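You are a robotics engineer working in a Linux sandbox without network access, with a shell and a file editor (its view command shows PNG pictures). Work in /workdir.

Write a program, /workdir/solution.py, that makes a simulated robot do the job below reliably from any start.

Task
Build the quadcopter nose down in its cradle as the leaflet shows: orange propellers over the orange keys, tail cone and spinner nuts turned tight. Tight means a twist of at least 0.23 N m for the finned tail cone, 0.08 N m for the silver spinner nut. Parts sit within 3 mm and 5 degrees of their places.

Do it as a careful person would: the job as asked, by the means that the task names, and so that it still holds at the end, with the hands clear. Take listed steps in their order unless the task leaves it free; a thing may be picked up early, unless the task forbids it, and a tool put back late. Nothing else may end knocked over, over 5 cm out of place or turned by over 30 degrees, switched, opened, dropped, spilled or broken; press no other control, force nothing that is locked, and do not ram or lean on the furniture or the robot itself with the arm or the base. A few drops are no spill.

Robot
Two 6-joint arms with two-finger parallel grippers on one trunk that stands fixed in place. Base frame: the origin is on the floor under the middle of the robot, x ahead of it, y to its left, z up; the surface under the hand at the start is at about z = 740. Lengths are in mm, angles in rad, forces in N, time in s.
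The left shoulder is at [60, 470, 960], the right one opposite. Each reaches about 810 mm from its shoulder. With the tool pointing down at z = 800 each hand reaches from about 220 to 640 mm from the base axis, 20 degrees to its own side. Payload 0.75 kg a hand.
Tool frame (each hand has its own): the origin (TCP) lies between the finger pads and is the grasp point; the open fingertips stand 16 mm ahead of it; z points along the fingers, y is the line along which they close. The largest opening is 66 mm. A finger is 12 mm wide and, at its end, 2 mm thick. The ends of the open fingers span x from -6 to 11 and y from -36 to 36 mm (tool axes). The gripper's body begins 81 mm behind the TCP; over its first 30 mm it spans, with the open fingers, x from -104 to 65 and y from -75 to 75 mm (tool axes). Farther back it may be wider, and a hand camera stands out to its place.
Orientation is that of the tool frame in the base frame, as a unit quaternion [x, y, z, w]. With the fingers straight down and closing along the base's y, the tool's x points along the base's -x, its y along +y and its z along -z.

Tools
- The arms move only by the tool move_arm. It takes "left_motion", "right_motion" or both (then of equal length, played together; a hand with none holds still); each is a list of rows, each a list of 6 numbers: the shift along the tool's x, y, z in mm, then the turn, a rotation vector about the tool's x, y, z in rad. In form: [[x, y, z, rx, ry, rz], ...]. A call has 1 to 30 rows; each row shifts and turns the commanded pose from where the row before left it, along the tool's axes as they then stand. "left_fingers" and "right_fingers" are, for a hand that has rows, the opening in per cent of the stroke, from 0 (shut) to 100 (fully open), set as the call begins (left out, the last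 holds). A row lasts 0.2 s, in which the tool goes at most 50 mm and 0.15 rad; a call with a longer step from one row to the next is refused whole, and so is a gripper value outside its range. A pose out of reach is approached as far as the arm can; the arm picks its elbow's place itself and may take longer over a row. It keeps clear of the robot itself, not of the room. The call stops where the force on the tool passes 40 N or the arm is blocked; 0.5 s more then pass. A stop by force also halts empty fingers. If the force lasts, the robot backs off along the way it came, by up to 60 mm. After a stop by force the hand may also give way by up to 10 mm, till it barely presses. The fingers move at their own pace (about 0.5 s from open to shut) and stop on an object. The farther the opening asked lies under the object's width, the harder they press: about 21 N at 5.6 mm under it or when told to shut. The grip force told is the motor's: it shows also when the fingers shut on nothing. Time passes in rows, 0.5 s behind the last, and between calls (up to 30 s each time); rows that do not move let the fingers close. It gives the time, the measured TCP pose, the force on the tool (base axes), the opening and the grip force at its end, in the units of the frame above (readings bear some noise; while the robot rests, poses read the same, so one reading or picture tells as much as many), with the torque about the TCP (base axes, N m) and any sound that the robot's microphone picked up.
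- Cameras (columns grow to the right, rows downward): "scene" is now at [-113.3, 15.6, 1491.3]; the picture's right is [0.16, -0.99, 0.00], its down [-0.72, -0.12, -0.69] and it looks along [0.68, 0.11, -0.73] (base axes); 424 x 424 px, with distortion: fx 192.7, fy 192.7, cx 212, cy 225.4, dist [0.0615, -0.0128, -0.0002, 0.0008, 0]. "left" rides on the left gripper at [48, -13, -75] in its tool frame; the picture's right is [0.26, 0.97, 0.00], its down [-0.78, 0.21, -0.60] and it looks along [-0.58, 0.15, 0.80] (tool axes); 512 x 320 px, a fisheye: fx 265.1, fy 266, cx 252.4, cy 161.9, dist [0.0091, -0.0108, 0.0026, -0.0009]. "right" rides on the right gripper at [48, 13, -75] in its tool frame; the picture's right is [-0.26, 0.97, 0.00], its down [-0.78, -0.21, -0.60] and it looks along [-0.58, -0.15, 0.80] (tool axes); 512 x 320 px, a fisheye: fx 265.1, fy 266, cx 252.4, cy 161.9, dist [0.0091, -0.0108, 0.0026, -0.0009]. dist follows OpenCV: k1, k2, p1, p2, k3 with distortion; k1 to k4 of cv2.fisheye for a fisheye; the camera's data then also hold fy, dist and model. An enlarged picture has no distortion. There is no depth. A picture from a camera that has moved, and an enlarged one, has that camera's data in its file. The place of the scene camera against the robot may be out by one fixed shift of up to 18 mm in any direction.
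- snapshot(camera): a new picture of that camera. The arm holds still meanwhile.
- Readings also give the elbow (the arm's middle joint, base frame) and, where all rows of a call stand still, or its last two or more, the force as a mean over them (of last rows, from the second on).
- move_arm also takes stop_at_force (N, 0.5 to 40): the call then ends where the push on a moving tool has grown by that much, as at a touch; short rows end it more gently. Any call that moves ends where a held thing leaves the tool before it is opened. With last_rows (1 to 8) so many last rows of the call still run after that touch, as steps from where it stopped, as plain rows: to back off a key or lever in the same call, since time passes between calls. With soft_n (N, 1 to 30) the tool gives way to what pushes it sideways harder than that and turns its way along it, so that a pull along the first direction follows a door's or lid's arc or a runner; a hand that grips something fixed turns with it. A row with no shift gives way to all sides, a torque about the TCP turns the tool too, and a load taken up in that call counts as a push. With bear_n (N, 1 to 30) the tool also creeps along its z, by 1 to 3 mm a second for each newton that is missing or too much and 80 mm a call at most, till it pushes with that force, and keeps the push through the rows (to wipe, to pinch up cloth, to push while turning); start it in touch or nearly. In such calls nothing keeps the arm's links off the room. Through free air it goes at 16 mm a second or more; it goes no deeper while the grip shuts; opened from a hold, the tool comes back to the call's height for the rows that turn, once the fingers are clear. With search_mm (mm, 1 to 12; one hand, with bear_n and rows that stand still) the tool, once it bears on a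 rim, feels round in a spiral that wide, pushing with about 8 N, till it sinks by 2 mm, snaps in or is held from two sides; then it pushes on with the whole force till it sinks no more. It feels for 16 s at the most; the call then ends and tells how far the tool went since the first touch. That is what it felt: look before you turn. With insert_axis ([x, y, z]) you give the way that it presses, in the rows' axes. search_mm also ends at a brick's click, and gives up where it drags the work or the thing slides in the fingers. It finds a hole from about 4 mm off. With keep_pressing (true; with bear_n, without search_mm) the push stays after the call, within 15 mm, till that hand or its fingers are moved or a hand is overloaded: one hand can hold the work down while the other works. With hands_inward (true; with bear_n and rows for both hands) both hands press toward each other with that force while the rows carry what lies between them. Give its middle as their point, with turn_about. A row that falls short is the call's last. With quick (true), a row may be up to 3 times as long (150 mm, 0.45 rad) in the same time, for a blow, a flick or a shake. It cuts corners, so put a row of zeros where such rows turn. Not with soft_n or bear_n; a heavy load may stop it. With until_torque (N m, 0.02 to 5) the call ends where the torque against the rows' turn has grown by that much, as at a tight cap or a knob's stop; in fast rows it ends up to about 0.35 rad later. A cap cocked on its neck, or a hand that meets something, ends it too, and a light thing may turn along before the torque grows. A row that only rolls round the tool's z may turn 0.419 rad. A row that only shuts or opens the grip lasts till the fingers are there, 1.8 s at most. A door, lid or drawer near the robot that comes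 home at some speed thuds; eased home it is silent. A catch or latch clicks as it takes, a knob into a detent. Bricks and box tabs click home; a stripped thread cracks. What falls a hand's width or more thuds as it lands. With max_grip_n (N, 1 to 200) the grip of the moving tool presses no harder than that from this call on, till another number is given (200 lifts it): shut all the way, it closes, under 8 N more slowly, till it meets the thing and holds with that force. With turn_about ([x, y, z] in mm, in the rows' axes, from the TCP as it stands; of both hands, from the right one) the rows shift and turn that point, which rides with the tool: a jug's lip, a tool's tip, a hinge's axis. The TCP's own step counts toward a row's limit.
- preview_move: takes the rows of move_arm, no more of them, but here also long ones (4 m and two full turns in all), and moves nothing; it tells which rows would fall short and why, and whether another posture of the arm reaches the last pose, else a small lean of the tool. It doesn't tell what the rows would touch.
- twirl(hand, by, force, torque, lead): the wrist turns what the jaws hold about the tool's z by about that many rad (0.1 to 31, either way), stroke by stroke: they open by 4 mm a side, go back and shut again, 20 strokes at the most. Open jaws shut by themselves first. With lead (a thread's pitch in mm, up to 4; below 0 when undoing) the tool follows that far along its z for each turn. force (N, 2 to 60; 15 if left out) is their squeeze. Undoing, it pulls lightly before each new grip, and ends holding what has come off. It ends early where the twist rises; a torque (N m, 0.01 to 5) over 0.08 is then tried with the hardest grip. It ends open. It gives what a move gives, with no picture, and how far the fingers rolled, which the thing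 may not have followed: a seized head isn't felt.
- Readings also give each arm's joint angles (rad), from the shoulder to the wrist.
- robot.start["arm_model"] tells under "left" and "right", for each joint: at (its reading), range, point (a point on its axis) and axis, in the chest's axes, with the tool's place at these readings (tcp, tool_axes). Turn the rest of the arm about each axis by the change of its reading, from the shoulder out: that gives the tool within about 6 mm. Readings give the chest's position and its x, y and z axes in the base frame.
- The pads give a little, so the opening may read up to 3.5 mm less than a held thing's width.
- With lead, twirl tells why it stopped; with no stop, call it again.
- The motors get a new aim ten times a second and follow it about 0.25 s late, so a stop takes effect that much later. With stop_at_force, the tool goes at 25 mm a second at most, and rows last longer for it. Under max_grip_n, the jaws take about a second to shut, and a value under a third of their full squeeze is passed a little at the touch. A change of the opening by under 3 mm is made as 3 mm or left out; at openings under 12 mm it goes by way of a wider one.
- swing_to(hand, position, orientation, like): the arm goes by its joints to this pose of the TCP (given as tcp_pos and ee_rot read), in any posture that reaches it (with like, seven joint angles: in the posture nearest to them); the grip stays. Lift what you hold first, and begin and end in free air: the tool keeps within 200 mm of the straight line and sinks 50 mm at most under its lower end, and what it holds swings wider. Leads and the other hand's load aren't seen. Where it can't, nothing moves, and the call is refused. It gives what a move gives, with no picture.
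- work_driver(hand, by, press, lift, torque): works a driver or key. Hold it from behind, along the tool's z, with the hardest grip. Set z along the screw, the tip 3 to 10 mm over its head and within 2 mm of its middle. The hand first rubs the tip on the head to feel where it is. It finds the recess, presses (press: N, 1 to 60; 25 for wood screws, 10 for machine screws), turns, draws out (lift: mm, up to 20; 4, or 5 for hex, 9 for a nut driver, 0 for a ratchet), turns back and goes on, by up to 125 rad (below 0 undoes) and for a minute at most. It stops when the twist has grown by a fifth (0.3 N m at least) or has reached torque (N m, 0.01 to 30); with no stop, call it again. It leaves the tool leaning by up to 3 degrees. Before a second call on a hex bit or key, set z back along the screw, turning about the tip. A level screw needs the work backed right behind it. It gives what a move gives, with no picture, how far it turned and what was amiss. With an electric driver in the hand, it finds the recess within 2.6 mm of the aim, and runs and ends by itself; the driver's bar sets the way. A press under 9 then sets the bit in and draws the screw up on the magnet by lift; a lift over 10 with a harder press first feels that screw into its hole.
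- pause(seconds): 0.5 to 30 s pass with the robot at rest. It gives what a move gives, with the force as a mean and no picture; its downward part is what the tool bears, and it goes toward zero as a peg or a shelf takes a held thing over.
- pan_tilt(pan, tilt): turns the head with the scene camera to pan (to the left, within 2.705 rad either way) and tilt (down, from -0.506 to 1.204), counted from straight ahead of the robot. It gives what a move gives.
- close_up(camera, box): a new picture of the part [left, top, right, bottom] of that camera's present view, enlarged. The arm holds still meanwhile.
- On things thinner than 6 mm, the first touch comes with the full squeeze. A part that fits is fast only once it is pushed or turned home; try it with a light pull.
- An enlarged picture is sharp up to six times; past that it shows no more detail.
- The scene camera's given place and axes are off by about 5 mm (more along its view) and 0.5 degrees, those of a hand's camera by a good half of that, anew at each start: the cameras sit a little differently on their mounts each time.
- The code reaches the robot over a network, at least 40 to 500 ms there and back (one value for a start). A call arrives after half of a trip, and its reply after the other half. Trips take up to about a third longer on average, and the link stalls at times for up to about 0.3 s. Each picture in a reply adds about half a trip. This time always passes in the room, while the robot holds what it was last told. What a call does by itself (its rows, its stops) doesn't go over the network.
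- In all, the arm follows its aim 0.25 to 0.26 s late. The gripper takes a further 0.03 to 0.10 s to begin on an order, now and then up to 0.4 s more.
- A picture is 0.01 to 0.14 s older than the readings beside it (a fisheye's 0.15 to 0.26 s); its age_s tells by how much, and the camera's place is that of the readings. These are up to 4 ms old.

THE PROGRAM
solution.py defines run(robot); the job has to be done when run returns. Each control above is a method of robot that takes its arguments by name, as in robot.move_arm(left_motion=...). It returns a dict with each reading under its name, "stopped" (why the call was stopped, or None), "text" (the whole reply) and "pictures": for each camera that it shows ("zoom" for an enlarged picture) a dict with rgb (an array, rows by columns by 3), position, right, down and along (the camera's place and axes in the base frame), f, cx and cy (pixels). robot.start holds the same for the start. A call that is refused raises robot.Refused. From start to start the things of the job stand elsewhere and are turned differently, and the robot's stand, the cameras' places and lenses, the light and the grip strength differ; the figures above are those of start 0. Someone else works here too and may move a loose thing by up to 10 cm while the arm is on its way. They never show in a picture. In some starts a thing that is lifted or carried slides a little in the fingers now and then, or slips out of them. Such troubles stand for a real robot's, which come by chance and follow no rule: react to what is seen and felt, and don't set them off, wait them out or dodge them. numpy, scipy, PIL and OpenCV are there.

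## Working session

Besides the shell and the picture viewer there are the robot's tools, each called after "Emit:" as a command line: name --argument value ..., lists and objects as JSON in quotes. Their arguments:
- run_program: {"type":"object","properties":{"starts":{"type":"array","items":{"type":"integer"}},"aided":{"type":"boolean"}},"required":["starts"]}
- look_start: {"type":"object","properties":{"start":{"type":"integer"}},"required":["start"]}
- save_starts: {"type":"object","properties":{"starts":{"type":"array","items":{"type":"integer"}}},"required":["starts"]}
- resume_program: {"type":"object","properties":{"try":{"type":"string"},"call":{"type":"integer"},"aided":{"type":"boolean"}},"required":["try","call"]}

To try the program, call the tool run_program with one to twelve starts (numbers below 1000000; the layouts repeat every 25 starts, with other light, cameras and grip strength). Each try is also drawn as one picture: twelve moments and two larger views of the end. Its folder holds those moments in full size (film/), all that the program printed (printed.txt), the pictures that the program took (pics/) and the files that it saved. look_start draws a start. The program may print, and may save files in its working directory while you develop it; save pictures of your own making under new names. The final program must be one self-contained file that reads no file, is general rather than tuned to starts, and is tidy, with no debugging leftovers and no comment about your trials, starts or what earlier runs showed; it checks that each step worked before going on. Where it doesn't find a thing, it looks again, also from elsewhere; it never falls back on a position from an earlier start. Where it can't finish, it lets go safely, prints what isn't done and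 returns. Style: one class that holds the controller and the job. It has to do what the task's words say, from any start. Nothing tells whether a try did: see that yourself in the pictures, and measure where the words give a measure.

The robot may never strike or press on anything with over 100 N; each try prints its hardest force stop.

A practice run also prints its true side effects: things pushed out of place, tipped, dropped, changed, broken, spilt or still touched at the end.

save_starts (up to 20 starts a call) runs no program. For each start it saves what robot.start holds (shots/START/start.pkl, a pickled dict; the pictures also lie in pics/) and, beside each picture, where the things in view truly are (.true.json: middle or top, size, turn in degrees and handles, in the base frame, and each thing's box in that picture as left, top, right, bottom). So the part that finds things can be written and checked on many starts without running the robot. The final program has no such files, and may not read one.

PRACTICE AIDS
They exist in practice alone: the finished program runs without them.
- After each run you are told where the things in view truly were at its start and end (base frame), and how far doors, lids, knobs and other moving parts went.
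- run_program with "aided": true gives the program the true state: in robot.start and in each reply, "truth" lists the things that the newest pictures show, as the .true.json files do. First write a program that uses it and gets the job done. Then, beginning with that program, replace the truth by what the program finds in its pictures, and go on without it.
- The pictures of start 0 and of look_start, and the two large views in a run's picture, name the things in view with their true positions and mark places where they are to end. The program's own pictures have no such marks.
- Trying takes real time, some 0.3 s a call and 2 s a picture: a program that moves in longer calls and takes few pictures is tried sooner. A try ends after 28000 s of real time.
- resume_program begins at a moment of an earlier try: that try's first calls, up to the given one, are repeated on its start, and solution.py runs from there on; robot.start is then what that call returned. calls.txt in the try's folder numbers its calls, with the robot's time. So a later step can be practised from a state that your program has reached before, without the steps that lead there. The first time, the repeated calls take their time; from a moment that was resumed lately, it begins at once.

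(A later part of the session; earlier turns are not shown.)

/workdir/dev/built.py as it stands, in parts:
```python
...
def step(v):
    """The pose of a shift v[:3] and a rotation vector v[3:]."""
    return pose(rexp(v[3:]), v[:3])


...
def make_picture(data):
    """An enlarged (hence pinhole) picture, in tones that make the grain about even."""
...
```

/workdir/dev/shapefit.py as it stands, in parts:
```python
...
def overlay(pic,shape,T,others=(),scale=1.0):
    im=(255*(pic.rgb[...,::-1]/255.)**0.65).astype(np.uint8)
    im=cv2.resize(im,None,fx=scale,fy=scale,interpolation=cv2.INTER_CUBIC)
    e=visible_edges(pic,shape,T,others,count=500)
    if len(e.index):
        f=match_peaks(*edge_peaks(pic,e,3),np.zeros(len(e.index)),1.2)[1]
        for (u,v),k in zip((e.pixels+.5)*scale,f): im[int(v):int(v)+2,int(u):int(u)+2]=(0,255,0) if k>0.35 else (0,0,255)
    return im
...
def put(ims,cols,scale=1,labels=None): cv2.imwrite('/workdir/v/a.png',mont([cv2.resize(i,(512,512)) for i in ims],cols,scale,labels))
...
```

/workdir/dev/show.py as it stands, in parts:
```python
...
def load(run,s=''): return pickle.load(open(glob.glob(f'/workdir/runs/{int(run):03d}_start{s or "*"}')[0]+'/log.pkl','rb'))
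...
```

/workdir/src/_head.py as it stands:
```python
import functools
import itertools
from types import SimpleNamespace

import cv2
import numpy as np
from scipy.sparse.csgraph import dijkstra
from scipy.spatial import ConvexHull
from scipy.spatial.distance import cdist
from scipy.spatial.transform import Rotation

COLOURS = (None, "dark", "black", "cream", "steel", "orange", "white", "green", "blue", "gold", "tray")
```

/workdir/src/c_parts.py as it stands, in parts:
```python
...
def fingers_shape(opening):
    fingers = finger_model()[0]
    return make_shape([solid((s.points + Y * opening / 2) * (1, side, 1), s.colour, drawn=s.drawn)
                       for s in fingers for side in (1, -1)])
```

```bash
cd /workdir; cat src/g_move.py dev/harness.py dev/core.py solution.py
```

```text
    # ---- moving

    def call(self, name, **arguments):
        reply = getattr(self.robot, name)(**arguments)
        self.take_readings(reply)
        return reply

    def anchor(self, arm):
        """Makes the commanded pose a known one, where the arm stands."""
        q = inverse(arm.hand, arm.read)
        q = q - SAG * weight_torques(arm.hand, q)
        arm.command = forward(arm.hand, q)
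        self.call("swing_to", hand=arm.hand, position=arm.command[:3, 3].tolist(),
                  orientation=Rotation.from_matrix(arm.command[:3, :3]).as_quat().tolist(),
                  like=np.insert(q, 2, 0).tolist())

    def follow(self, arm, path, opening=None, **options):
        """Moves through true joint angles, one to a row, and aims beyond them by the joints' sag and friction."""
        path = np.array(path)
        ways = np.clip(np.diff(path, axis=0, prepend=[self.joints(arm)]) / 0.001, -1, 1)
        read = path - self.error_slopes(arm, path) @ arm.errors
        rows = []
        for T in forward(arm.hand, read - SAG * weight_torques(arm.hand, read) + FRICTION * ways):
            for left in range(int(stride(gap(arm.command, T)) / 46) + 1, 0, -1):
                rows.append(gap(arm.command, T) / left)
                arm.command = arm.command @ step(rows[-1])
        if opening is not None:
            options[arm.hand + "_fingers"] = float(np.clip(100 * opening / STROKE, 0, 100))
        for first in range(0, len(rows), 30):
            reply = self.call("move_arm", **{arm.hand + "_motion": np.array(rows[first:first + 30]).tolist()}, **options)
            if reply["stopped"]:
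                self.anchor(arm)
                raise Setback(f"the {arm.hand} arm was stopped: {reply['stopped']}")
        return reply

    def set_fingers(self, arm, opening, **options):
        return self.call("move_arm", **{arm.hand + "_motion": [[0] * 6],
                                        arm.hand + "_fingers": float(np.clip(100 * opening / STROKE, 0, 100))}, **options)

    def strain(self, arm, q):
        """A cost for postures near the joints' limits; beyond them it is infinite."""
        read = q - arm.errors[:6]
        spare = np.minimum(read - LOWEST, HIGHEST - read)
        cost = (np.clip(1 - spare / 0.3, 0, 1) ** 2).sum(-1) + 0.15 * np.abs(q[..., 3]) + 0.08 * np.abs(q[..., 5])
        return np.where(spare.min(-1) > 0, cost, np.inf)

    def obstacles(self, arm, but=(), other_arm=True):
        bodies = [(thing.shape, self.where(thing)) for thing in self.things
                  if thing is not arm.held and thing not in but]
        return gather(bodies + [(shape_of(stand_model), np.eye(4))] + (self.bodies(self.other(arm)) if other_arm else []))

    def margin(self, arm):
        """The clearance for free moves, which is wider while the arm's errors are little known."""
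        J = self.slopes(arm)[:3]
        return 14 + 2.5 * np.sqrt(np.linalg.eigvalsh(J @ self.P @ J.T)[-1])

    def clearance(self, arm, q, obstacles, enough, opening, load=None):
        """How far the gripper, the forearm and the load (shape, pose in the hand) stay from table and obstacles."""
        T, points, axes = chain(arm.hand, q)
        forearm = pose(np.stack([axes[:, 1], np.cross(SIDE[arm.hand] * axes[:, 3], axes[:, 1]),
                                 SIDE[arm.hand] * axes[:, 3]], 2), points[:, 2])
        bodies = [(fingers_shape(round(max(opening, 0))), T), (shape_of(palm_model, SIDE[arm.hand]), T),
                  (shape_of(link_model, 290, 38), forearm)] + ([(load[0], T @ load[1])] if load else [])
        bracket = apply(inv(forearm) @ T, (-88, 0, -135))
        out = np.where((bracket[:, 2] < 290) & (np.hypot(bracket[:, 0], bracket[:, 1]) < 80), -1.0, enough)
        for shape, poses in bodies:
            out = np.minimum(out, (poses[:, 2, :3] @ shape.corners.T).min(1) + poses[:, 2, 3] - TABLE)
        for shape, poses in bodies:
            out[out > 0] = np.minimum(out[out > 0], room(shape, poses[out > 0], obstacles, enough))
        return out

    @staticmethod
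    def load(arm):
        return arm.held and (arm.held.shape, arm.held.pose)

    def route(self, arm, goal, opening):
        """A clear path of joint angles to the goal, by a road map whose roads are checked as they are needed."""
        obstacles, margin = self.obstacles(arm), self.margin(arm)
        clear = functools.partial(self.clearance, arm, obstacles=obstacles, enough=margin, opening=opening,
                                  load=self.load(arm))
        ends = np.array([self.joints(arm), goal])
        end_poses, end_room = forward(arm.hand, ends), clear(ends)

        def road(a, b):
            q = np.linspace(a, b, 3 + int(np.abs(b - a) @ (600, 600, 450, 200, 200, 110) / 14))
            away = cdist(forward(arm.hand, q)[:, :3, 3], end_poses[:, :3, 3])
            needed = np.minimum(margin, (np.minimum(end_room, margin) - 1.5 + 0.08 * away).min(1))
            return np.isfinite(self.strain(arm, q[1:-1] * 0.98 + 0.01 * (LOWEST + HIGHEST))).all() and all(
                (clear(q[first::4]) >= needed[first::4]).all() for first in (2, 0, 1, 3))

        if road(*ends):
            return ends
        raised = [shift(0, 0, up) @ T @ shift(0, 0, -back) for T in end_poses
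                  for up, back in itertools.product((0, 40, 90, 160, 240), (0, 50, 110))]
        between = ends[0] + self.rng.uniform(0, 1, (50, 1)) * (ends[1] - ends[0])
        stops = np.vstack([inverse(arm.hand, np.array(raised)),
                           between + self.rng.normal(size=(50, 6)) * 0.3 - (0, 0.35, 0.15, 0, 0, 0)])
        stops = stops[np.isfinite(self.strain(arm, stops))]
        stops = np.vstack([ends, stops[clear(stops) >= min(margin, end_room.min() + 5)]])
        lengths, checked = cdist(stops * (3, 3, 2, 1, 1, 0.7), stops * (3, 3, 2, 1, 1, 0.7)) ** 1.1 + 0.25, set()
        for _ in range(70):
            before, way = dijkstra(lengths, indices=1, return_predecessors=True)[1], [0]
            while way[-1] > 1 or len(way) == 1:
                way.append(before[way[-1]])
            if way[-1] < 0:
                return None
            for a, b in zip(way, way[1:]):
                if (a, b) not in checked and not road(stops[a], stops[b]):
                    lengths[a, b] = lengths[b, a] = 0
                    break
                checked.add((a, b))
            else:
                return stops[way]
        return None

    def travel(self, arm, goal, opening=None):
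        """Goes to a posture through free air, gently at the ends and corners. Tells whether there was a way."""
        corners = self.route(arm, goal, max(arm.opening, opening or 0))
        if corners is None:
            return False
        path = []
        for a, b in zip(corners, corners[1:]):
            poses = forward(arm.hand, np.linspace(a, b, 9))
            length = max(sum(stride(gap(A, B)) for A, B in zip(poses, poses[1:])), 230 * np.abs(b - a).max())
            rows = int(length / 38 + 2.5)
            speeds = np.minimum(np.minimum(np.arange(rows) + 0.7, np.arange(rows)[::-1] + 0.5), 2)
            path.extend(a + (b - a) * (np.cumsum(speeds) / speeds.sum())[:, None])
        self.follow(arm, path, opening)
        return True

    def slide(self, arm, T, speed=8.0, **options):
        """Takes the tool straight to a pose, by so many mm a row."""
        start = self.where(arm)
        v = gap(start, T)
        shares = np.linspace(0, 1, 2 + int(stride(v) / speed))[1:]
        path = inverse(arm.hand, np.array([start @ step(v * share) for share in shares]) @ inv(arm.pose))
        if (path - arm.errors[:6] < LOWEST - 0.13).any() or (path - arm.errors[:6] > HIGHEST + 0.08).any():
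            raise Setback(f"the {arm.hand} arm does not reach")
        return self.follow(arm, path, **options)

    def park(self, arm):
        rest = inverse(arm.hand, aim((270, -430 * SIDE[arm.hand], 1120), (0.25, 0, -1), -X))
        if np.abs(self.joints(arm) - rest).max() > 0.15 and not self.travel(arm, rest):
            raise Setback(f"the {arm.hand} arm finds no way to its rest")

from core import *
import pickle,os,time,sys,traceback,copy
np.set_printoptions(precision=2,suppress=True,linewidth=200)
def truth_kind(n):
    for k in ('fuselage','wing holder','parts holder','wing','pack','controller','cone','orange propeller','white propeller','nut'):
        if k in n: return k
def truth_pose(t,kind):
    sh=shape_of(*KINDS[kind].model); R=rz(np.radians(t['yaw']))
    if kind=='fuselage' and t['tilt']>170: R=R@rx(np.pi)
    if kind=='wing': R=R@(ry(np.radians(t['tilt'])) if t['tilt']<30 else rx(np.radians(t['tilt'])))
    return pose(R,np.array(t['centre'])-R@sh.middle)
def draw(pic,fit,expected=None,shape=None,label=''):
    im=(255*(pic.rgb[...,::-1]/255.)**0.7).astype(np.uint8)
    if fit is not None:
        for (u,v),k in zip(project(pic,apply(fit.pose,fit.edges.points))+.5,fit.fits): im[max(int(v),0):int(v)+2,max(int(u),0):int(u)+2]=(0,255,0) if k>0.35 else (0,0,255)
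    cv2.putText(im,label,(3,28),0,0.55,(0,255,255),1); return im
class Dev(Builder):
    verbose=1
    def __init__(s,robot):
        s.log=[]; s.moves=[]; s.n=0; s.calls=0; s.tag=''; s.now=0; os.makedirs('fits',exist_ok=True); super().__init__(robot)
    def say(s,*a): print(f'[{s.now:.0f}s cpu{time.process_time():.0f} c{s.calls}]',*a,flush=True)
    def call(s,name,**k):
        r=super().call(name,**k); s.calls+=1; s.now=r['time']; s.last=r; return r
    def follow(s,arm,path,*a,**k):
        q0=inverse(arm.hand,arm.read); path=np.array(path); prev=path[-2] if len(path)>1 else s.joints(arm)
        want=path[-1]-s.error_slopes(arm,path[-1])@arm.errors
        r=super().follow(arm,path,*a,**k)
        s.moves.append(dict(hand=arm.hand,q0=q0,want=want,last=path[-1]-prev,cmd=inverse(arm.hand,arm.command),q=inverse(arm.hand,arm.read),held=arm.held and arm.held.kind,tag=s.tag,rows=len(path)))
        return r
    def enlarge(s,camera,points,**k):
        p=super().enlarge(camera,points,**k)
        if p is not None:
            s.calls+=1
            if getattr(s,'keep',0): s.log.append(dict(tag=s.tag,cam=camera.name,pic=dict(rgb=p.rgb,f=p.f,cx=p.centre[0]+.5,cy=p.centre[1]+.5,position=p.told[:3,3],right=p.told[:3,0],down=p.told[:3,1],along=p.told[:3,2]),
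                C=s.where(camera),things=[(t.kind,s.where(t)) for t in s.things],arms={a.hand:(s.joints(a),a.opening,s.where(a)) for a in s.arms}))
        return p
    def seen(s,pic,camera,thing,expected,fit):
        s.n+=1; d=gap(expected,fit.pose); mv=apply(fit.pose,thing.shape.middle)-apply(expected,thing.shape.middle)
        lab=f'{s.n} {camera.name} {thing.kind} q{fit.quality:.2f} n{fit.count} d{np.hypot(*mv[:2]):.1f}/{mv[2]:.1f} r{np.degrees(np.linalg.norm(d[3:])):.1f}'
        cv2.imwrite(f'fits/{s.n}.jpg',draw(pic,fit,label=lab))
        if s.verbose: s.say('  fit',lab)
    def from_truth(s,truth,kinds=None):
        for t in truth:
            k=truth_kind(t['name'])
            if k in KINDS and (kinds is None or k in kinds): s.add_thing(k,truth_pose(t,k),spread(1.5,3))
    def named(s,kind): return [t for t in s.things if t.kind==kind]
    def dump(s): pickle.dump(s.log,open('log.pkl','wb')); pickle.dump(s.moves,open('moves.pkl','wb'))
    def checkpoint(s,name):
        d={k:v for k,v in vars(s).items() if k not in('robot','log','moves','last')}; shapes=[(t,t.shape) for t in s.things]
        for t in s.things: t.shape=None
        pickle.dump(d,open(f'ck_{name}.pkl','wb'))
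        for t,sh in shapes: t.shape=sh
        s.say('CHECKPOINT',name,'time',s.now)
    @classmethod
    def resume(cls,robot,path):
        s=cls.__new__(cls); vars(s).update(pickle.load(open(path,'rb'))); s.robot=robot; s.log=[]; s.moves=[]; os.makedirs('fits',exist_ok=True)
        for t in s.things: t.shape=shape_of(*KINDS[t.kind].model)
        return s
def guarded(f):
    def run(robot):
        box=[]
        try: f(robot,box)
        except Exception: print(traceback.format_exc()[-1500:])
        finally:
            if box: box[0].dump()
    return run
import glob as _g, os as _o
def _build():
    return ''.join(open(f).read()+('' if f.split('/')[-1][0] in 'efghijk' else '\n\n') for f in ['/workdir/src/_head.py']+sorted(_g.glob('/workdir/src/[a-z]_*.py')))
_s=_build()
if not _o.path.exists('/workdir/dev/built.py') or open('/workdir/dev/built.py').read()!=_s:
    open(f'/workdir/dev/built.{_o.getpid()}','w').write(_s); _o.replace(f'/workdir/dev/built.{_o.getpid()}','/workdir/dev/built.py')
exec(compile(_s,'/workdir/dev/built.py','exec'),globals())
import sys; sys.path.insert(0,'/workdir/dev')
from harness import *
box_=box
@guarded
def run(robot,box):
    b=Dev.resume(robot,'/workdir/runs/010_start0/ck_cal.pkl'); box.append(b); L,R=b.arms; b.verbose=0
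    b.things.append(b.add_node(shift(750,170,740),spread(1,1),kind='leaflet',shape=make_shape([solid(box_((-40,40),200,(0,270)),'white')])))
    b.tag='stand'
    for ray,p in (((-1,0,-0.25),(195,150,800)),((-0.3,-1,-0.6),(195,100,830))):
        q,rays,c=b.viewpoints(L,np.array(p)+(12.,0,12),300); b.travel(L,q[np.argmax(rays@unit(ray)-0.1*c)]); b.enlarge(L.camera,box_((100,300),(0,250),(740,850)))
    def near(kind,xy): return min(b.named(kind),key=lambda t:np.linalg.norm(t.pose[:2,3]-xy))
    for a,jobs in ((L,[('wing',(306,296),8,190),('controller',(0,0),6,140),('nut',(319,125),5,130),('pack',(0,0),5,160),('cradle',(0,0),3,220)]),
                   (R,[('fuselage',(0,0),8,260),('cone',(0,0),6,180),('orange propeller',(353,-62),6,150),('white propeller',(354,-169),5,150)])):
        for w in (66,50,33,20):
            b.set_fingers(a,w); b.tag='fingers'; b.enlarge(a.camera,apply(b.where(a),box_((-5,10),w/2+12,(-25,18))))
        for kind,xy,n,d in jobs:
            t=near(kind,xy); rays=[]; b.tag=kind
            for k in range(n):
                ray=b.watch(a,apply(t.pose,t.shape.middle),d,[t],rays[-4:],steep=(0.95,0.15,0.5)[k%3])
                if ray is None: b.say('no view',kind); continue
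                rays.append(ray)
                if kind=='cradle': b.look(a.camera,t)
                else: b.enlarge(a.camera,apply(t.pose,(t.shape.corners-t.shape.middle)*1.2+t.shape.middle))
        b.park(a)
    b.tag='scene'
    for x in (340,600):
        for y in (450,200,-50,-300): b.enlarge(b.scene,box_((x-130,x+130),(y-130,y+130),(740,800)))
    b.tag='leaflet'; b.enlarge(b.scene,box_((700,800),(-50,400),(740,1020)))
    b.say(np.degrees(L.errors),np.degrees(R.errors))
```

View /workdir/start0/pics/000_scene.png

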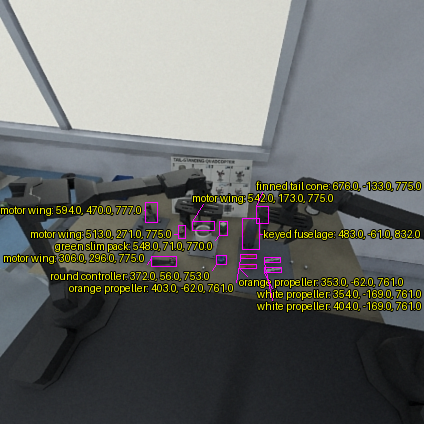

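```bash
cd /workdir; cat dev/shapefit.py dev/show.py dev/fits.py dev/mont.py dev/t6.py dev/t8.py; ls runs shots/0 shots/0/pics; cat shots/0/pics/*scene*.true.json | head -c 2500
```

```text
from harness import *
import core,inspect,re
from show import load,bgr,mont
rng=np.random.default_rng(0)
def params(model): return {k:v.default for k,v in inspect.signature(model).parameters.items() if isinstance(v.default,float)}
def save(model,p):
    f='/workdir/src/c_parts.py'; s=open(f).read(); i=s.index('def '+model.__name__+'('); j=s.index('):\n',i)
    import textwrap
    items=[f"{k}={round(float(p[k]),2) if k in p else repr(v.default).replace(chr(39),chr(34))}" if v.default is not v.empty else k for k,v in inspect.signature(model).parameters.items()]
    head='def '+model.__name__+'('
    open(f,'w').write(s[:i]+textwrap.fill(head+', '.join(items),118,subsequent_indent=' '*len(head))+s[j:])
def overlay(pic,shape,T,others=(),scale=1.0):
    im=(255*(pic.rgb[...,::-1]/255.)**0.65).astype(np.uint8)
    im=cv2.resize(im,None,fx=scale,fy=scale,interpolation=cv2.INTER_CUBIC)
    e=visible_edges(pic,shape,T,others,count=500)
    if len(e.index):
        f=match_peaks(*edge_peaks(pic,e,3),np.zeros(len(e.index)),1.2)[1]
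        for (u,v),k in zip((e.pixels+.5)*scale,f): im[int(v):int(v)+2,int(u):int(u)+2]=(0,255,0) if k>0.35 else (0,0,255)
    return im
def screens_of(e,skip=None):
    Ci=inv(e['C']); o=[]
    for i,(k,T) in enumerate(e['things']):
        if i!=skip and k in KINDS: o.append((shape_of(*KINDS[k].model),Ci@T,1.0))
    for h,(q,w,T) in e['arms'].items():
        o.append((fingers_shape(round(max(w,0))),Ci@T,2.0))
        if h!=e['cam']: o.append((shape_of(palm_model,SIDE[h]),Ci@T,3.0))
    return o
def refine(build,p,views,W,fixed=(),widths=(10,8,6,4,3,2,2,1.5,1.5,1,1,1),prior=3.0,slack=(0.4,0.1),wcov=None):
    """views: [pic, C (camera in the common frame), others]; W: pose of the thing in that frame. Each view gets a little slack."""
    keys=[k for k in p if k not in fixed]; n=len(keys)
    sc=np.array([0.05 if k=='twist' else 1 for k in keys]); p0=np.array([p[k] for k in keys],float)
    cor=lambda p:np.vstack([s.points for l in build(**p) for s in l])
    D=[np.zeros(6) for v in views]; Si=np.linalg.inv(spread(*slack)); W0=W.copy(); Wi=np.linalg.inv(spread(5,8) if wcov is None else wcov)
    for w in widths:
        sh=make_shape(*build(**p)); V=cor(p)
        dV=np.array([(cor({**p,k:p[k]+1e-4})-V)/1e-4 for k in keys]).reshape(n,len(V),3)
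        H=np.zeros((n+6+6*len(views),)*2); g=np.zeros(len(H)); Q=[]
        for vi,(pic,C,o) in enumerate(views):
            T=inv(C)@W@step(D[vi]); e=visible_edges(pic,sh,T,o,count=1200)
            own=n+6+6*vi+np.arange(6); ix=np.r_[np.arange(n+6),own]; H[np.ix_(own,own)]+=Si; g[own]-=Si@D[vi]
            if len(e.index)<10: Q.append(0); continue
            Jp=np.einsum('ni,nij->nj',e.normals,pixel_slopes(pic,T,e.points))
            en,s=sh.ends[e.index],sh.share[e.index][None,:,None]
            dP=dV[:,en[:,0]]*(1-s)+dV[:,en[:,1]]*s
            J=np.c_[np.einsum('knj,nj->nk',dP,Jp[:,:3]),Jp,Jp]
            found,fit=match_peaks(*edge_peaks(pic,e,int(2.5*w)+1),np.zeros(len(J)),w)
            wt=fit/w**2*0.5; Q.append(fit.mean())
            H[np.ix_(ix,ix)]+=J.T@(J*wt[:,None]); g[ix]+=J.T@(wt*found)
        H[np.arange(n),np.arange(n)]+=1/(prior*sc)**2+0.3/sc**2; g[:n]+=(p0-[p[k] for k in keys])/(prior*sc)**2
        H[n:n+6,n:n+6]+=Wi; g[n:n+6]+=Wi@gap(W,W0)
        d=np.linalg.solve(H,g)
        for k,x in zip(keys,d): p[k]+=x
        W=W@step(d[n:n+6])
        for vi in range(len(views)): D[vi]+=d[n+6+6*vi:n+12+6*vi]
    sd=np.sqrt(np.diag(np.linalg.inv(H)))[:n]
    print(' '.join(f"{k}={p[k]:.2f}"+('?' if s>0.3 else '') for k,s in zip(keys,sd))); print('Q',np.array(Q),'W',W[:3,3],W[:3,2],'maxD',np.abs(D).max(0)*[1,1,1,57,57,57])
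    sh=make_shape(*build(**p))
    return W,[overlay(pic,sh,inv(C)@W@step(d),o) for (pic,C,o),d in zip(views,D)]
def put(ims,cols,scale=1,labels=None): cv2.imwrite('/workdir/v/a.png',mont([cv2.resize(i,(512,512)) for i in ims],cols,scale,labels))
def views_of(L,tag,xy=None,kind=None):
    E=[e for e in L if e['tag']==tag]; kind=kind or tag
    i=min((i for i,(k,T) in enumerate(E[0]['things']) if k==kind),key=lambda i:0 if xy is None else np.linalg.norm(E[0]['things'][i][1][:2,3]-xy))
    return [(make_picture(e['pic']),e['C'],screens_of(e,i)) for e in E],E[0]['things'][i][1]
def multi_search(sh,V,W,mm=(8,8,3),yaw=3):
    E=[visible_edges(p,sh,inv(C)@W,o,count=150) for p,C,o in V]
    best=np.zeros((1,4)); sd=np.r_[mm,np.radians(yaw)]
    for level,k in ((5,1),(4,.4),(4,.2),(3,.1),(3,.05),(2,.03)):
        U=best[rng.integers(len(best),size=3000)]+rng.normal(size=(3000,4))*sd*k
        Ws=pose(rz(U[:,3])@W[:3,:3],W[:3,3]+U[:,:3])
        sc=sum(edge_score(p,level,project(p,apply(inv(C)@Ws,e.points)),e.bins) for (p,C,o),e in zip(V,E) if len(e.index)>10)
        i=np.argsort(-sc)[:30]; best=U[i]
    print('offset',best[0][:3],np.degrees(best[0][3]).round(1)); return Ws[i[0]]
import sys,pickle,cv2,glob,numpy as np
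from mont import mont
def load(run,s=''): return pickle.load(open(glob.glob(f'/workdir/runs/{int(run):03d}_start{s or "*"}')[0]+'/log.pkl','rb'))
def bgr(e,g=0.7): return (255*(e['pic']['rgb'][...,::-1]/255.)**g).astype(np.uint8)
if __name__=='__main__':
    L=load(sys.argv[1]); cols=int(sys.argv[2]); sc=float(sys.argv[3]); sel=sys.argv[4:]
    idx=[]
    for a in sel:
        if a.isdigit(): idx.append(int(a))
        else: idx+=[i for i,e in enumerate(L) if e['tag']==a.rstrip('*') and (('dist' in e['pic'])==a.endswith('*'))]
    cv2.imwrite('/workdir/v/a.png',mont([bgr(L[i]) for i in idx],cols,sc,[f"{i} {L[i]['tag']}" for i in idx]))
import sys,glob,cv2
from mont import mont
d=glob.glob(f'/workdir/runs/{int(sys.argv[1].split(":")[0]):03d}_start{(sys.argv[1].split(":")+["*"])[1]}')[0]
ix=[]
for a in sys.argv[4:]:
    p=list(map(int,a.split('-'))); ix+=range(p[0],p[-1]+1)
cv2.imwrite('/workdir/v/a.png',mont([cv2.resize(cv2.imread(f'{d}/fits/{i}.jpg'),(512,512)) for i in ix],int(sys.argv[2]),float(sys.argv[3])))
#!/usr/bin/env python3
import sys, cv2, numpy as np
def mont(ims, cols, scale=1.0, labels=None):
    ims=[cv2.resize(i,None,fx=scale,fy=scale,interpolation=cv2.INTER_CUBIC if scale>1 else cv2.INTER_AREA) if scale!=1 else i.copy() for i in ims]
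    h=max(i.shape[0] for i in ims); w=max(i.shape[1] for i in ims)
    rows=(len(ims)+cols-1)//cols
    o=np.zeros((rows*h,cols*w,3),np.uint8)
    for k,i in enumerate(ims):
        if labels: cv2.putText(i,labels[k],(3,12),0,0.45,(0,255,255),1)
        o[k//cols*h:k//cols*h+i.shape[0],k%cols*w:k%cols*w+i.shape[1]]=i
    return o
if __name__=='__main__':
    out,cols,scale=sys.argv[1],int(sys.argv[2]),float(sys.argv[3])
    fs=sys.argv[4:]
    cv2.imwrite(out,mont([cv2.imread(f) for f in fs],cols,scale,[f.split('/')[-1][:-4] for f in fs]))
from shapefit import *
import shapefit
L=load(10)+load(12); ck=pickle.load(open('/workdir/runs/010_start0/ck_cal.pkl','rb')); M={a.hand:a.mount for a in ck['arms']}
L=[e for e in L if e['cam']!='scene']
for e in L: e['p']=make_picture(e['pic']); e['q']=inverse(e['cam'],e['p'].told@inv(M[e['cam']])); e['tag']={'cal':'cradle'}.get(e['tag'],e['tag'])
cal={'left':np.r_[np.radians([-0.31,0.29,-0.1,-1.21,-1.75,-0.89]),-0.95,4.03,-1.63,0,0,0],'right':np.r_[np.radians([-0.86,-0.25,-0.38,3.19,-3.74,1.47]),-1.34,0.46,-0.05,0,0,0]}
def cam(e,cal): c=cal[e['cam']]; return forward(e['cam'],e['q']+c[:6])@M[e['cam']]@step(c[6:])
J={'cradle':((0,0),(1.3,1.1,-1.7)),'wing':((306,296),(9.2,2.7,4.4)),'fuselage':((0,0),(13,4.5,.4)),'cone':((0,0),(12.5,4.4,2.8)),'controller':((0,0),(11.2,3.4,.5)),'nut':((319,125),(10.2,3.5,0)),'pack':((0,0),(11.6,5.5,-.5)),'orange propeller':((353,-62),(13.2,3.1,1.2)),'white propeller':((354,-169),(13.2,3.1,1.2))}
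TH=L[-1]['things']; W={}; IX={}; Pm={}; B={}
for k,(xy,d) in J.items():
    IX[k]=min((i for i,(kk,T) in enumerate(TH) if kk==k),key=lambda i:np.linalg.norm(TH[i][1][:2,3]-xy)); W[k]=shift(*d)@TH[IX[k]][1]
    m,*det=KINDS[k].model; B[k]=functools.partial(m,*det); Pm[k]=params(m)
def views(k):
    out=[]
    for e in L:
        if e['tag']==k:
            C=cam(e,cal); e2=dict(e); e2['things']=[(kk,shift(11,3.5,.4)@T if kk!='cradle' else T) for kk,T in e['things']]
            out.append((e['p'],C,screens_of(e2,IX[k])))
    return out
for k in J: W[k]=multi_search(make_shape(*B[k]()),views(k),W[k],(2,2,2),2)
for rnd in range(3):
    ims=[]
    for k in J:
        if rnd==2: print(k)
        so=sys.stdout; sys.stdout=open('/dev/null','w') if rnd<2 else so
        W[k],im=refine(B[k],Pm[k],views(k),W[k],widths=(8,6,4,3,2,1.5,1,1) if rnd==0 else (3,2,1.5,1,1),slack=(0.5,0.1) if rnd==0 else (0.3,0.06),wcov=spread(1,1)); sys.stdout=so
        ims+=im[1:3] if k!='wing' else im[1:5]
    D=[]
    for k in J:
        sh=make_shape(*B[k](**Pm[k]))
        for (p,C,o),e in zip(views(k),[e for e in L if e['tag']==k]):
            f=best_fit(p,sh,inv(C)@W[k],spread(1,.6),o,rng)
            if f and f.quality>0.55:
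                N=fit_noise(p,sh,f.pose); H=np.linalg.inv(np.eye(6)+f.information@N)@f.information; A=adjoint(inv(M[e['cam']]@f.pose))
                D.append((k,e,f.pose,np.linalg.cholesky(np.linalg.inv(np.linalg.inv(H+1e-3*np.eye(6))+A@PLAY@A.T)).T))
    ks=list(J); sd=np.r_[np.radians([1.5,1,1,4,4,4]),[3]*3,[.004]*3]
    def res(x):
        c={h:cal[h]+x[12*i:][:12] for i,h in enumerate(HANDS)}
        return np.r_[np.ravel([S@gap(Zm,inv(cam(e,c))@W[k]@step(x[24+6*ks.index(k):][:6])) for k,e,Zm,S in D]),c['left']/sd,c['right']/sd,x[24:]*0.3]
    x=np.zeros(24+6*len(ks)); r=res(x); Jm=np.array([(res(x+1e-5*e)-r)/1e-5 for e in np.eye(len(x))]).T
    for it in range(4): r=res(x); w=1/np.sqrt(1+(r/3)**2); x-=np.linalg.solve(Jm.T@(Jm*w[:,None]),Jm.T@(w*r))
    r=res(x)[:6*len(D)].reshape(-1,6)
    for i,h in enumerate(HANDS): cal[h]=cal[h]+x[12*i:][:12]
    for i,k in enumerate(ks): W[k]=W[k]@step(x[24+6*i:][:6])
    print('rms',r.std().round(2),{k[:5]:float(r[[d[0]==k for d in D]].std().round(2)) for k in ks},[np.r_[np.degrees(c[:6]),c[6:9],np.degrees(c[9:])] for c in cal.values()])
pickle.dump((Pm,cal,W,M),open('cal12.pkl','wb')); put(ims,5,0.7)
from harness import *
Mv=pickle.load(open('/workdir/runs/010_start0/moves.pkl','rb'))+pickle.load(open('/workdir/runs/012_start0/moves.pkl','rb'))
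for h in HANDS[::-1]:
  for x in [x for x in Mv if x['hand']==h][:34 if h=='right' else 20]:
    A,B=forward(h,x['q']),forward(h,x['want'])
    print(h[0],x['rows'],'err',(1000*(x['q']-x['want'])).round(0),'last',(1000*x['last']).round(0),'xyz',(A-B)[:3,3].round(1),'rot',(1000*rlog(A[:3,:3]@B[:3,:3].T)).round(0),'q2,4',x['q'][[2,4]].round(1))
runs:
002_start0
003_start0
004_start0
005_start0
006_start3
006_start4
006_start5
007_start0
008_start0
009_start0
010_start0
011_start0
012_start0

shots/0:
pics
start.pkl

shots/0/pics:
000_left.json
000_left.png
000_left.true.json
000_right.json
000_right.png
000_right.true.json
000_scene.json
000_scene.png
000_scene.true.json
{"time_s": 0.0, "things": [{"name": "keyed fuselage", "centre": [483.0, -61.0, 832.0], "size": [66.0, 56.0, 172.0], "yaw": -90.0, "tilt": 180, "foot_top_z": [746.0, 918.0], "box": [242, 218, 259, 249]}, {"name": "green slim pack", "centre": [548.0, 71.0, 770.0], "size": [30.0, 30.0, 61.0], "yaw": 57.0, "tilt": 0, "foot_top_z": [740.0, 801.0], "box": [219, 221, 227, 235]}, {"name": "round controller", "centre": [372.0, 56.0, 753.0], "size": [46.0, 46.0, 26.0], "yaw": -172.0, "tilt": 0, "foot_top_z": [740.0, 766.0], "box": [216, 255, 226, 264]}, {"name": "motor wing", "centre": [306.0, 296.0, 775.0], "size": [102.0, 29.0, 82.0], "yaw": -82.0, "tilt": 9, "foot_top_z": [726.0, 823.0], "box": [151, 256, 176, 266]}, {"name": "orange propeller", "centre": [353.0, -62.0, 761.0], "size": [76.0, 14.0, 7.0], "yaw": -70.0, "tilt": 0, "foot_top_z": [758.0, 765.0], "box": [239, 264, 256, 268]}, {"name": "motor wing", "centre": [594.0, 470.0, 777.0], "size": [102.0, 29.0, 82.0], "yaw": 45.0, "tilt": 13, "foot_top_z": [726.0, 828.0], "box": [145, 202, 157, 222]}, {"name": "white propeller", "centre": [354.0, -169.0, 761.0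], "size": [76.0, 14.0, 7.0], "yaw": -70.0, "tilt": 0, "foot_top_z": [758.0, 765.0], "box": [264, 267, 281, 272]}, {"name": "motor wing", "centre": [513.0, 271.0, 775.0], "size": [102.0, 29.0, 82.0], "yaw": -178.0, "tilt": 9, "foot_top_z": [726.0, 823.0], "box": [178, 225, 185, 238]}, {"name": "orange propeller", "centre": [403.0, -62.0, 761.0], "size": [76.0, 14.0, 7.0], "yaw": -70.0, "tilt": 0, "foot_top_z": [758.0, 765.0], "box": [240, 254, 256, 258]}, {"name": "motor wing", "centre": [542.0, 173.0, 775.0], "size": [102.0, 29.0, 82.0], "yaw": 101.0, "tilt": 9, "foot_top_z": [726.0, 823.0], "box": [192, 221, 214, 230]}, {"name": "white propeller", "centre": [404.0, -169.0, 761.0], "size": [76.0, 14.0, 7.0], "yaw": -70.0, "tilt": 0, "foot_top_z": [758.0, 765.0], "box": [264, 257, 280, 262]}, {"name": "finned tail cone", "centre": [676.0, -133.0, 775.0], "size": [88.0, 88.0, 70.0], "yaw": -110.0, "tilt": 0, "foot_top_z": [740.0, 810.0], "box": [256, 206, 268, 223]}, {"name": "silver spinner nut", "centre": [599.0, -335.0, 749.0], "size": [16.0, 16.0, 18.0], "yaw": -121.0, "tilt": 0, "foot_top_z": [740.0, 758.0]}, {"name": "silver spinner nut", "centre": [319.0, 125.0, 749.0], "size": [16.0, 16.0, 18.0], "yaw": -112.0, "tilt": 0, "foot_top_z": [740.0, 758.0]}, {"name": "silver spinner nut", "centre": [400.0, -314.0, 749.0], "size": [16.0, 16.0, 18.0], "yaw
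```

```bash
cd /workdir/dev; export OPENBLAS_NUM_THREADS=1; python show.py 12 3 1.1 scene leaflet; python - <<'E'
import json
t=json.load(open('/workdir/shots/0/pics/000_scene.true.json'))
for x in t['things'][15:]: print(x)
print([k for k in t])
E
```

```text
{'name': 'silver spinner nut', 'centre': [413.0, -254.0, 755.0], 'size': [16.0, 16.0, 18.0], 'yaw': -63.0, 'tilt': 0, 'foot_top_z': [746.0, 764.0]}
['time_s', 'things']
```

View /workdir/v/a.png

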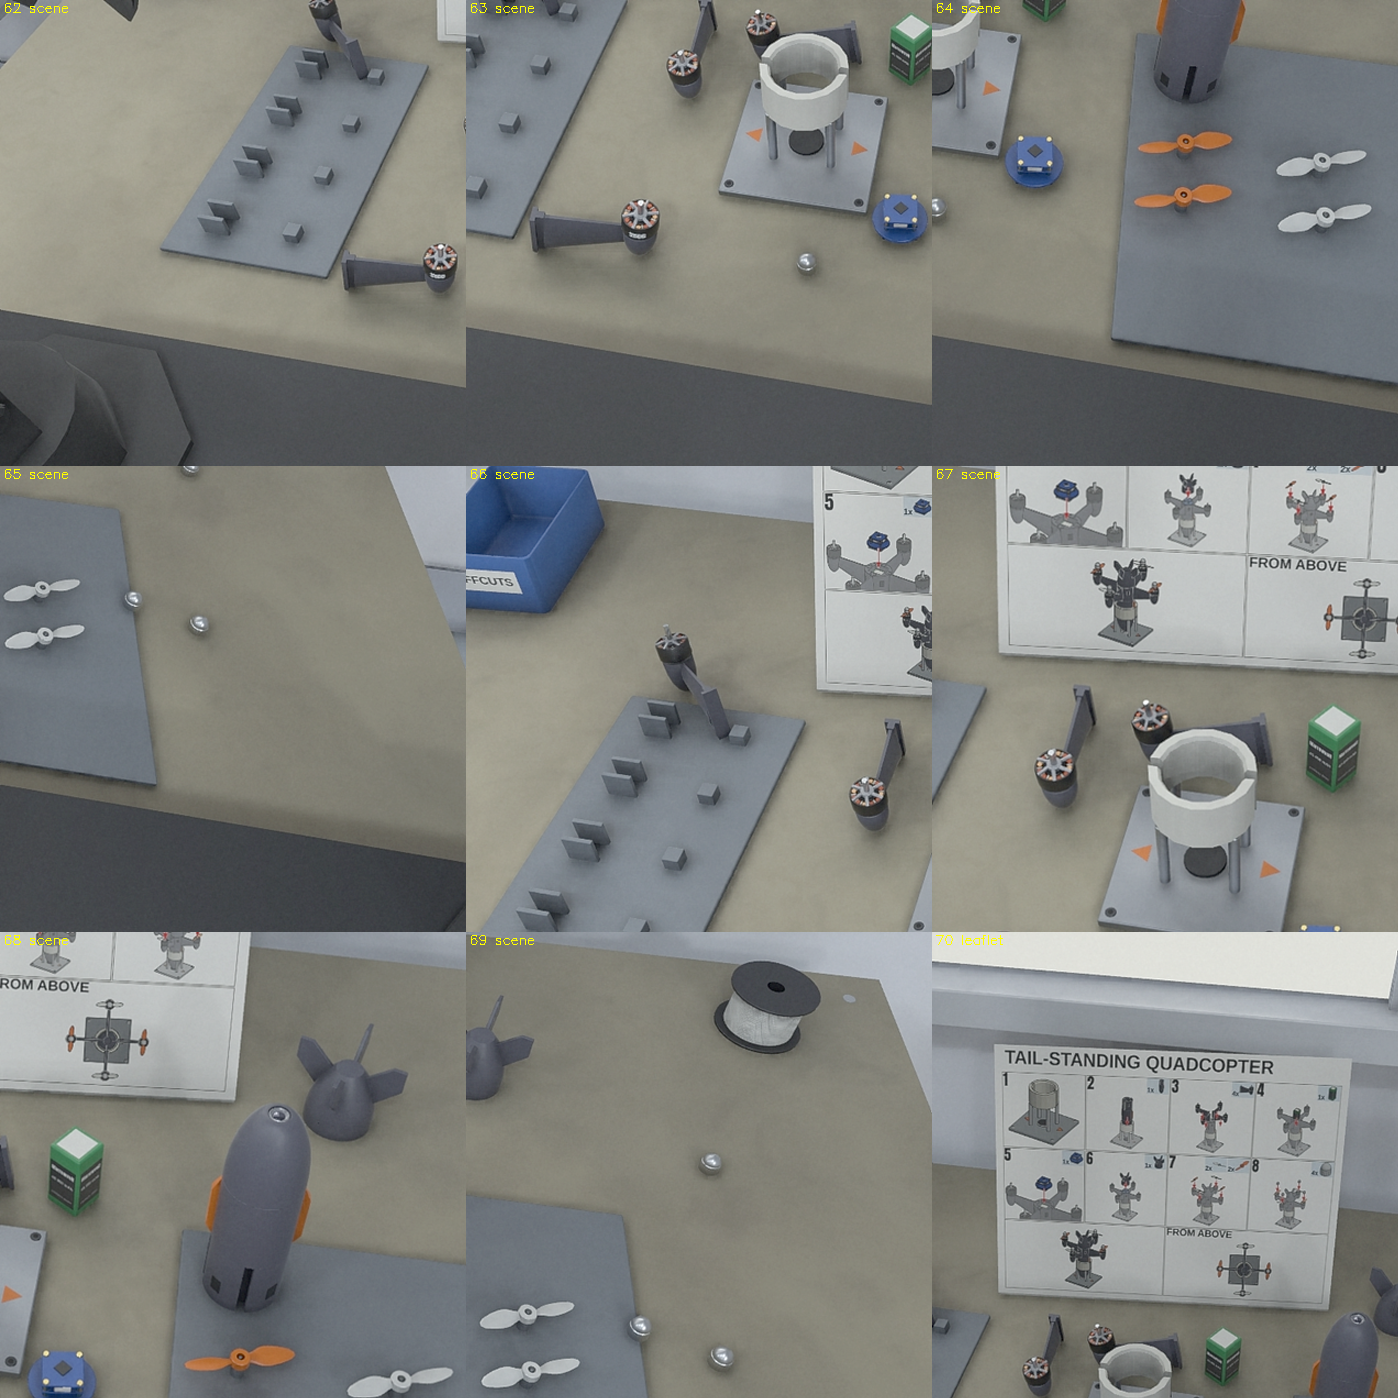

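```bash
cd /workdir/dev; export OPENBLAS_NUM_THREADS=1; cat > t9.py <<'E'
from shapefit import *
Pm,cal,W,M=pickle.load(open('cal12.pkl','rb'))
for k in Pm:
    print(k,{a:round(float(b),2) for a,b in Pm[k].items()}, W[k][:3,3])
L=load(12); ims=[]
for e in L:
    if e['tag']=='fingers':
        p=make_picture(e['pic']); T=inv(M[e['cam']]@step(cal[e['cam']][6:])); w=e['arms'][e['cam']][1]
        print(w); ims.append(overlay(p,fingers_shape(round(w)),T))
put(ims,4,0.8)
E
python t9.py
```

```text
cradle {'plate': 64.61, 'thick': 8.72, 'top': 111.26, 'bottom': 71.01, 'outer': 37.11, 'inner': 28.69, 'mouth': 30.62, 'throat': 108.44, 'post_x': 25.72, 'post_y': 21.6, 'post': 4.2, 'pad': 15.93, 'pad_top': 12.6, 'mark_in': 41.79, 'mark_out': 56.17, 'mark': 8.24, 'screw_at': 57.1, 'screw': 4.23} [450.92 154.99 739.03]
wing {'back': -86.61, 'head_out': -82.52, 'neck_out': -76.59, 'head': 6.49, 'neck': 2.98, 'foot': -50.84, 'bevel': 4.86, 'inset': 1.96, 'neck_foot': -47.83, 'root_edge': 1.67, 'root_thick': 6.45, 'root_fat': -28.61, 'tip_top': -2.44, 'tip_edge': 0.9, 'tip_thick': 3.98, 'tip_fat': -17.66, 'tip_foot': -25.42, 'pod0': 14.21, 'pod1': 13.24, 'pod2': 10.47, 'pod3': 5.87, 'pod_tip': -38.28, 'can': 14.42, 'can_foot': -0.27, 'can_top': 15.86, 'boss': 5.5, 'boss_top': 17.77, 'shaft': 2.5, 'shaft_top': 32.06} [320.49 263.08 777.53]
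fuselage {'r0': 28.01, 'r1': 28.11, 'r2': 27.56, 'r3': 25.76, 'r4': 22.41, 'r5': 17.47, 'r6': 6.5, 'key': 33.08, 'key_thick': 3.16, 'key_top': -50.45, 'key_high': -62.09, 'key_low': -98.55, 'key_foot': -100.82, 'slot': 3.24, 'slot_foot': -49.92, 'bay': 15.5, 'head': 6.3, 'head_in': 17.7, 'head_out': 22.3, 'window': 4.7, 'window_top': -11.42, 'window_foot': -24.11, 'lens': 6.58} [496.78 -55.54 746.43]
cone {'r0': 27.75, 'r1': 27.83, 'r2': 25.78, 'r3': 20.17, 'r4': 11.03, 'top': 54.99, 'fin': 1.54, 'root_foot': 27.65, 'root_top': 49.62, 'span': 43.65, 'tip_foot': 50.06, 'tip_top': 69.68, 'knee': 33.1, 'knee_top': 69.77} [ 689.46 -127.96  743.29]
controller {'plug': 14.46, 'disc_foot': 8.26, 'disc': 23.07, 'disc_top': 10.54, 'board': 13.79, 'low_board': 15.69, 'board_foot': 23.22, 'board_top': 24.65, 'bolt_at': 11.27, 'bolt': 2.18, 'bolt_top': 25.46, 'chip': 6.37} [383.54  60.16 741.  ]
nut {'grip': 8.03, 'grip_top': 9.16, 'r1': 7.58, 'r2': 7.3, 'r3': 5.39, 'r4': 2.34, 'top': 18.0} [329.57 129.17 740.45]
pack {'side': 15.18, 'top': 61.32, 'bevel': 2.3, 'label': 11.16, 'print_side': 12.63, 'print_foot': 8.13, 'print_top': 48.12} [559.76  77.5  740.05]
orange propeller {'hub': 6.85, 'top': 6.15, 'bore': 2.81, 'level': 2.97, 'tip': 38.18, 'half0': 1.84, 'half1': 4.9, 'half2': 6.58, 'half3': 4.99, 'half4': 1.66, 'rise0': 1.07, 'rise1': 2.2, 'rise2': 2.18, 'rise3': 1.08, 'rise4': -0.12} [366.67 -58.07 758.79]
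white propeller {'hub': 6.9, 'top': 6.17, 'bore': 2.76, 'level': 2.89, 'tip': 38.4, 'half0': 2.1, 'half1': 4.69, 'half2': 6.54, 'half3': 5.11, 'half4': 2.03, 'rise0': 1.23, 'rise1': 2.23, 'rise2': 2.29, 'rise3': 0.99, 'rise4': -0.08} [ 368.63 -164.93  758.68]
66.0
50.0
33.0
20.1
66.0
50.0
33.0
20.1
```

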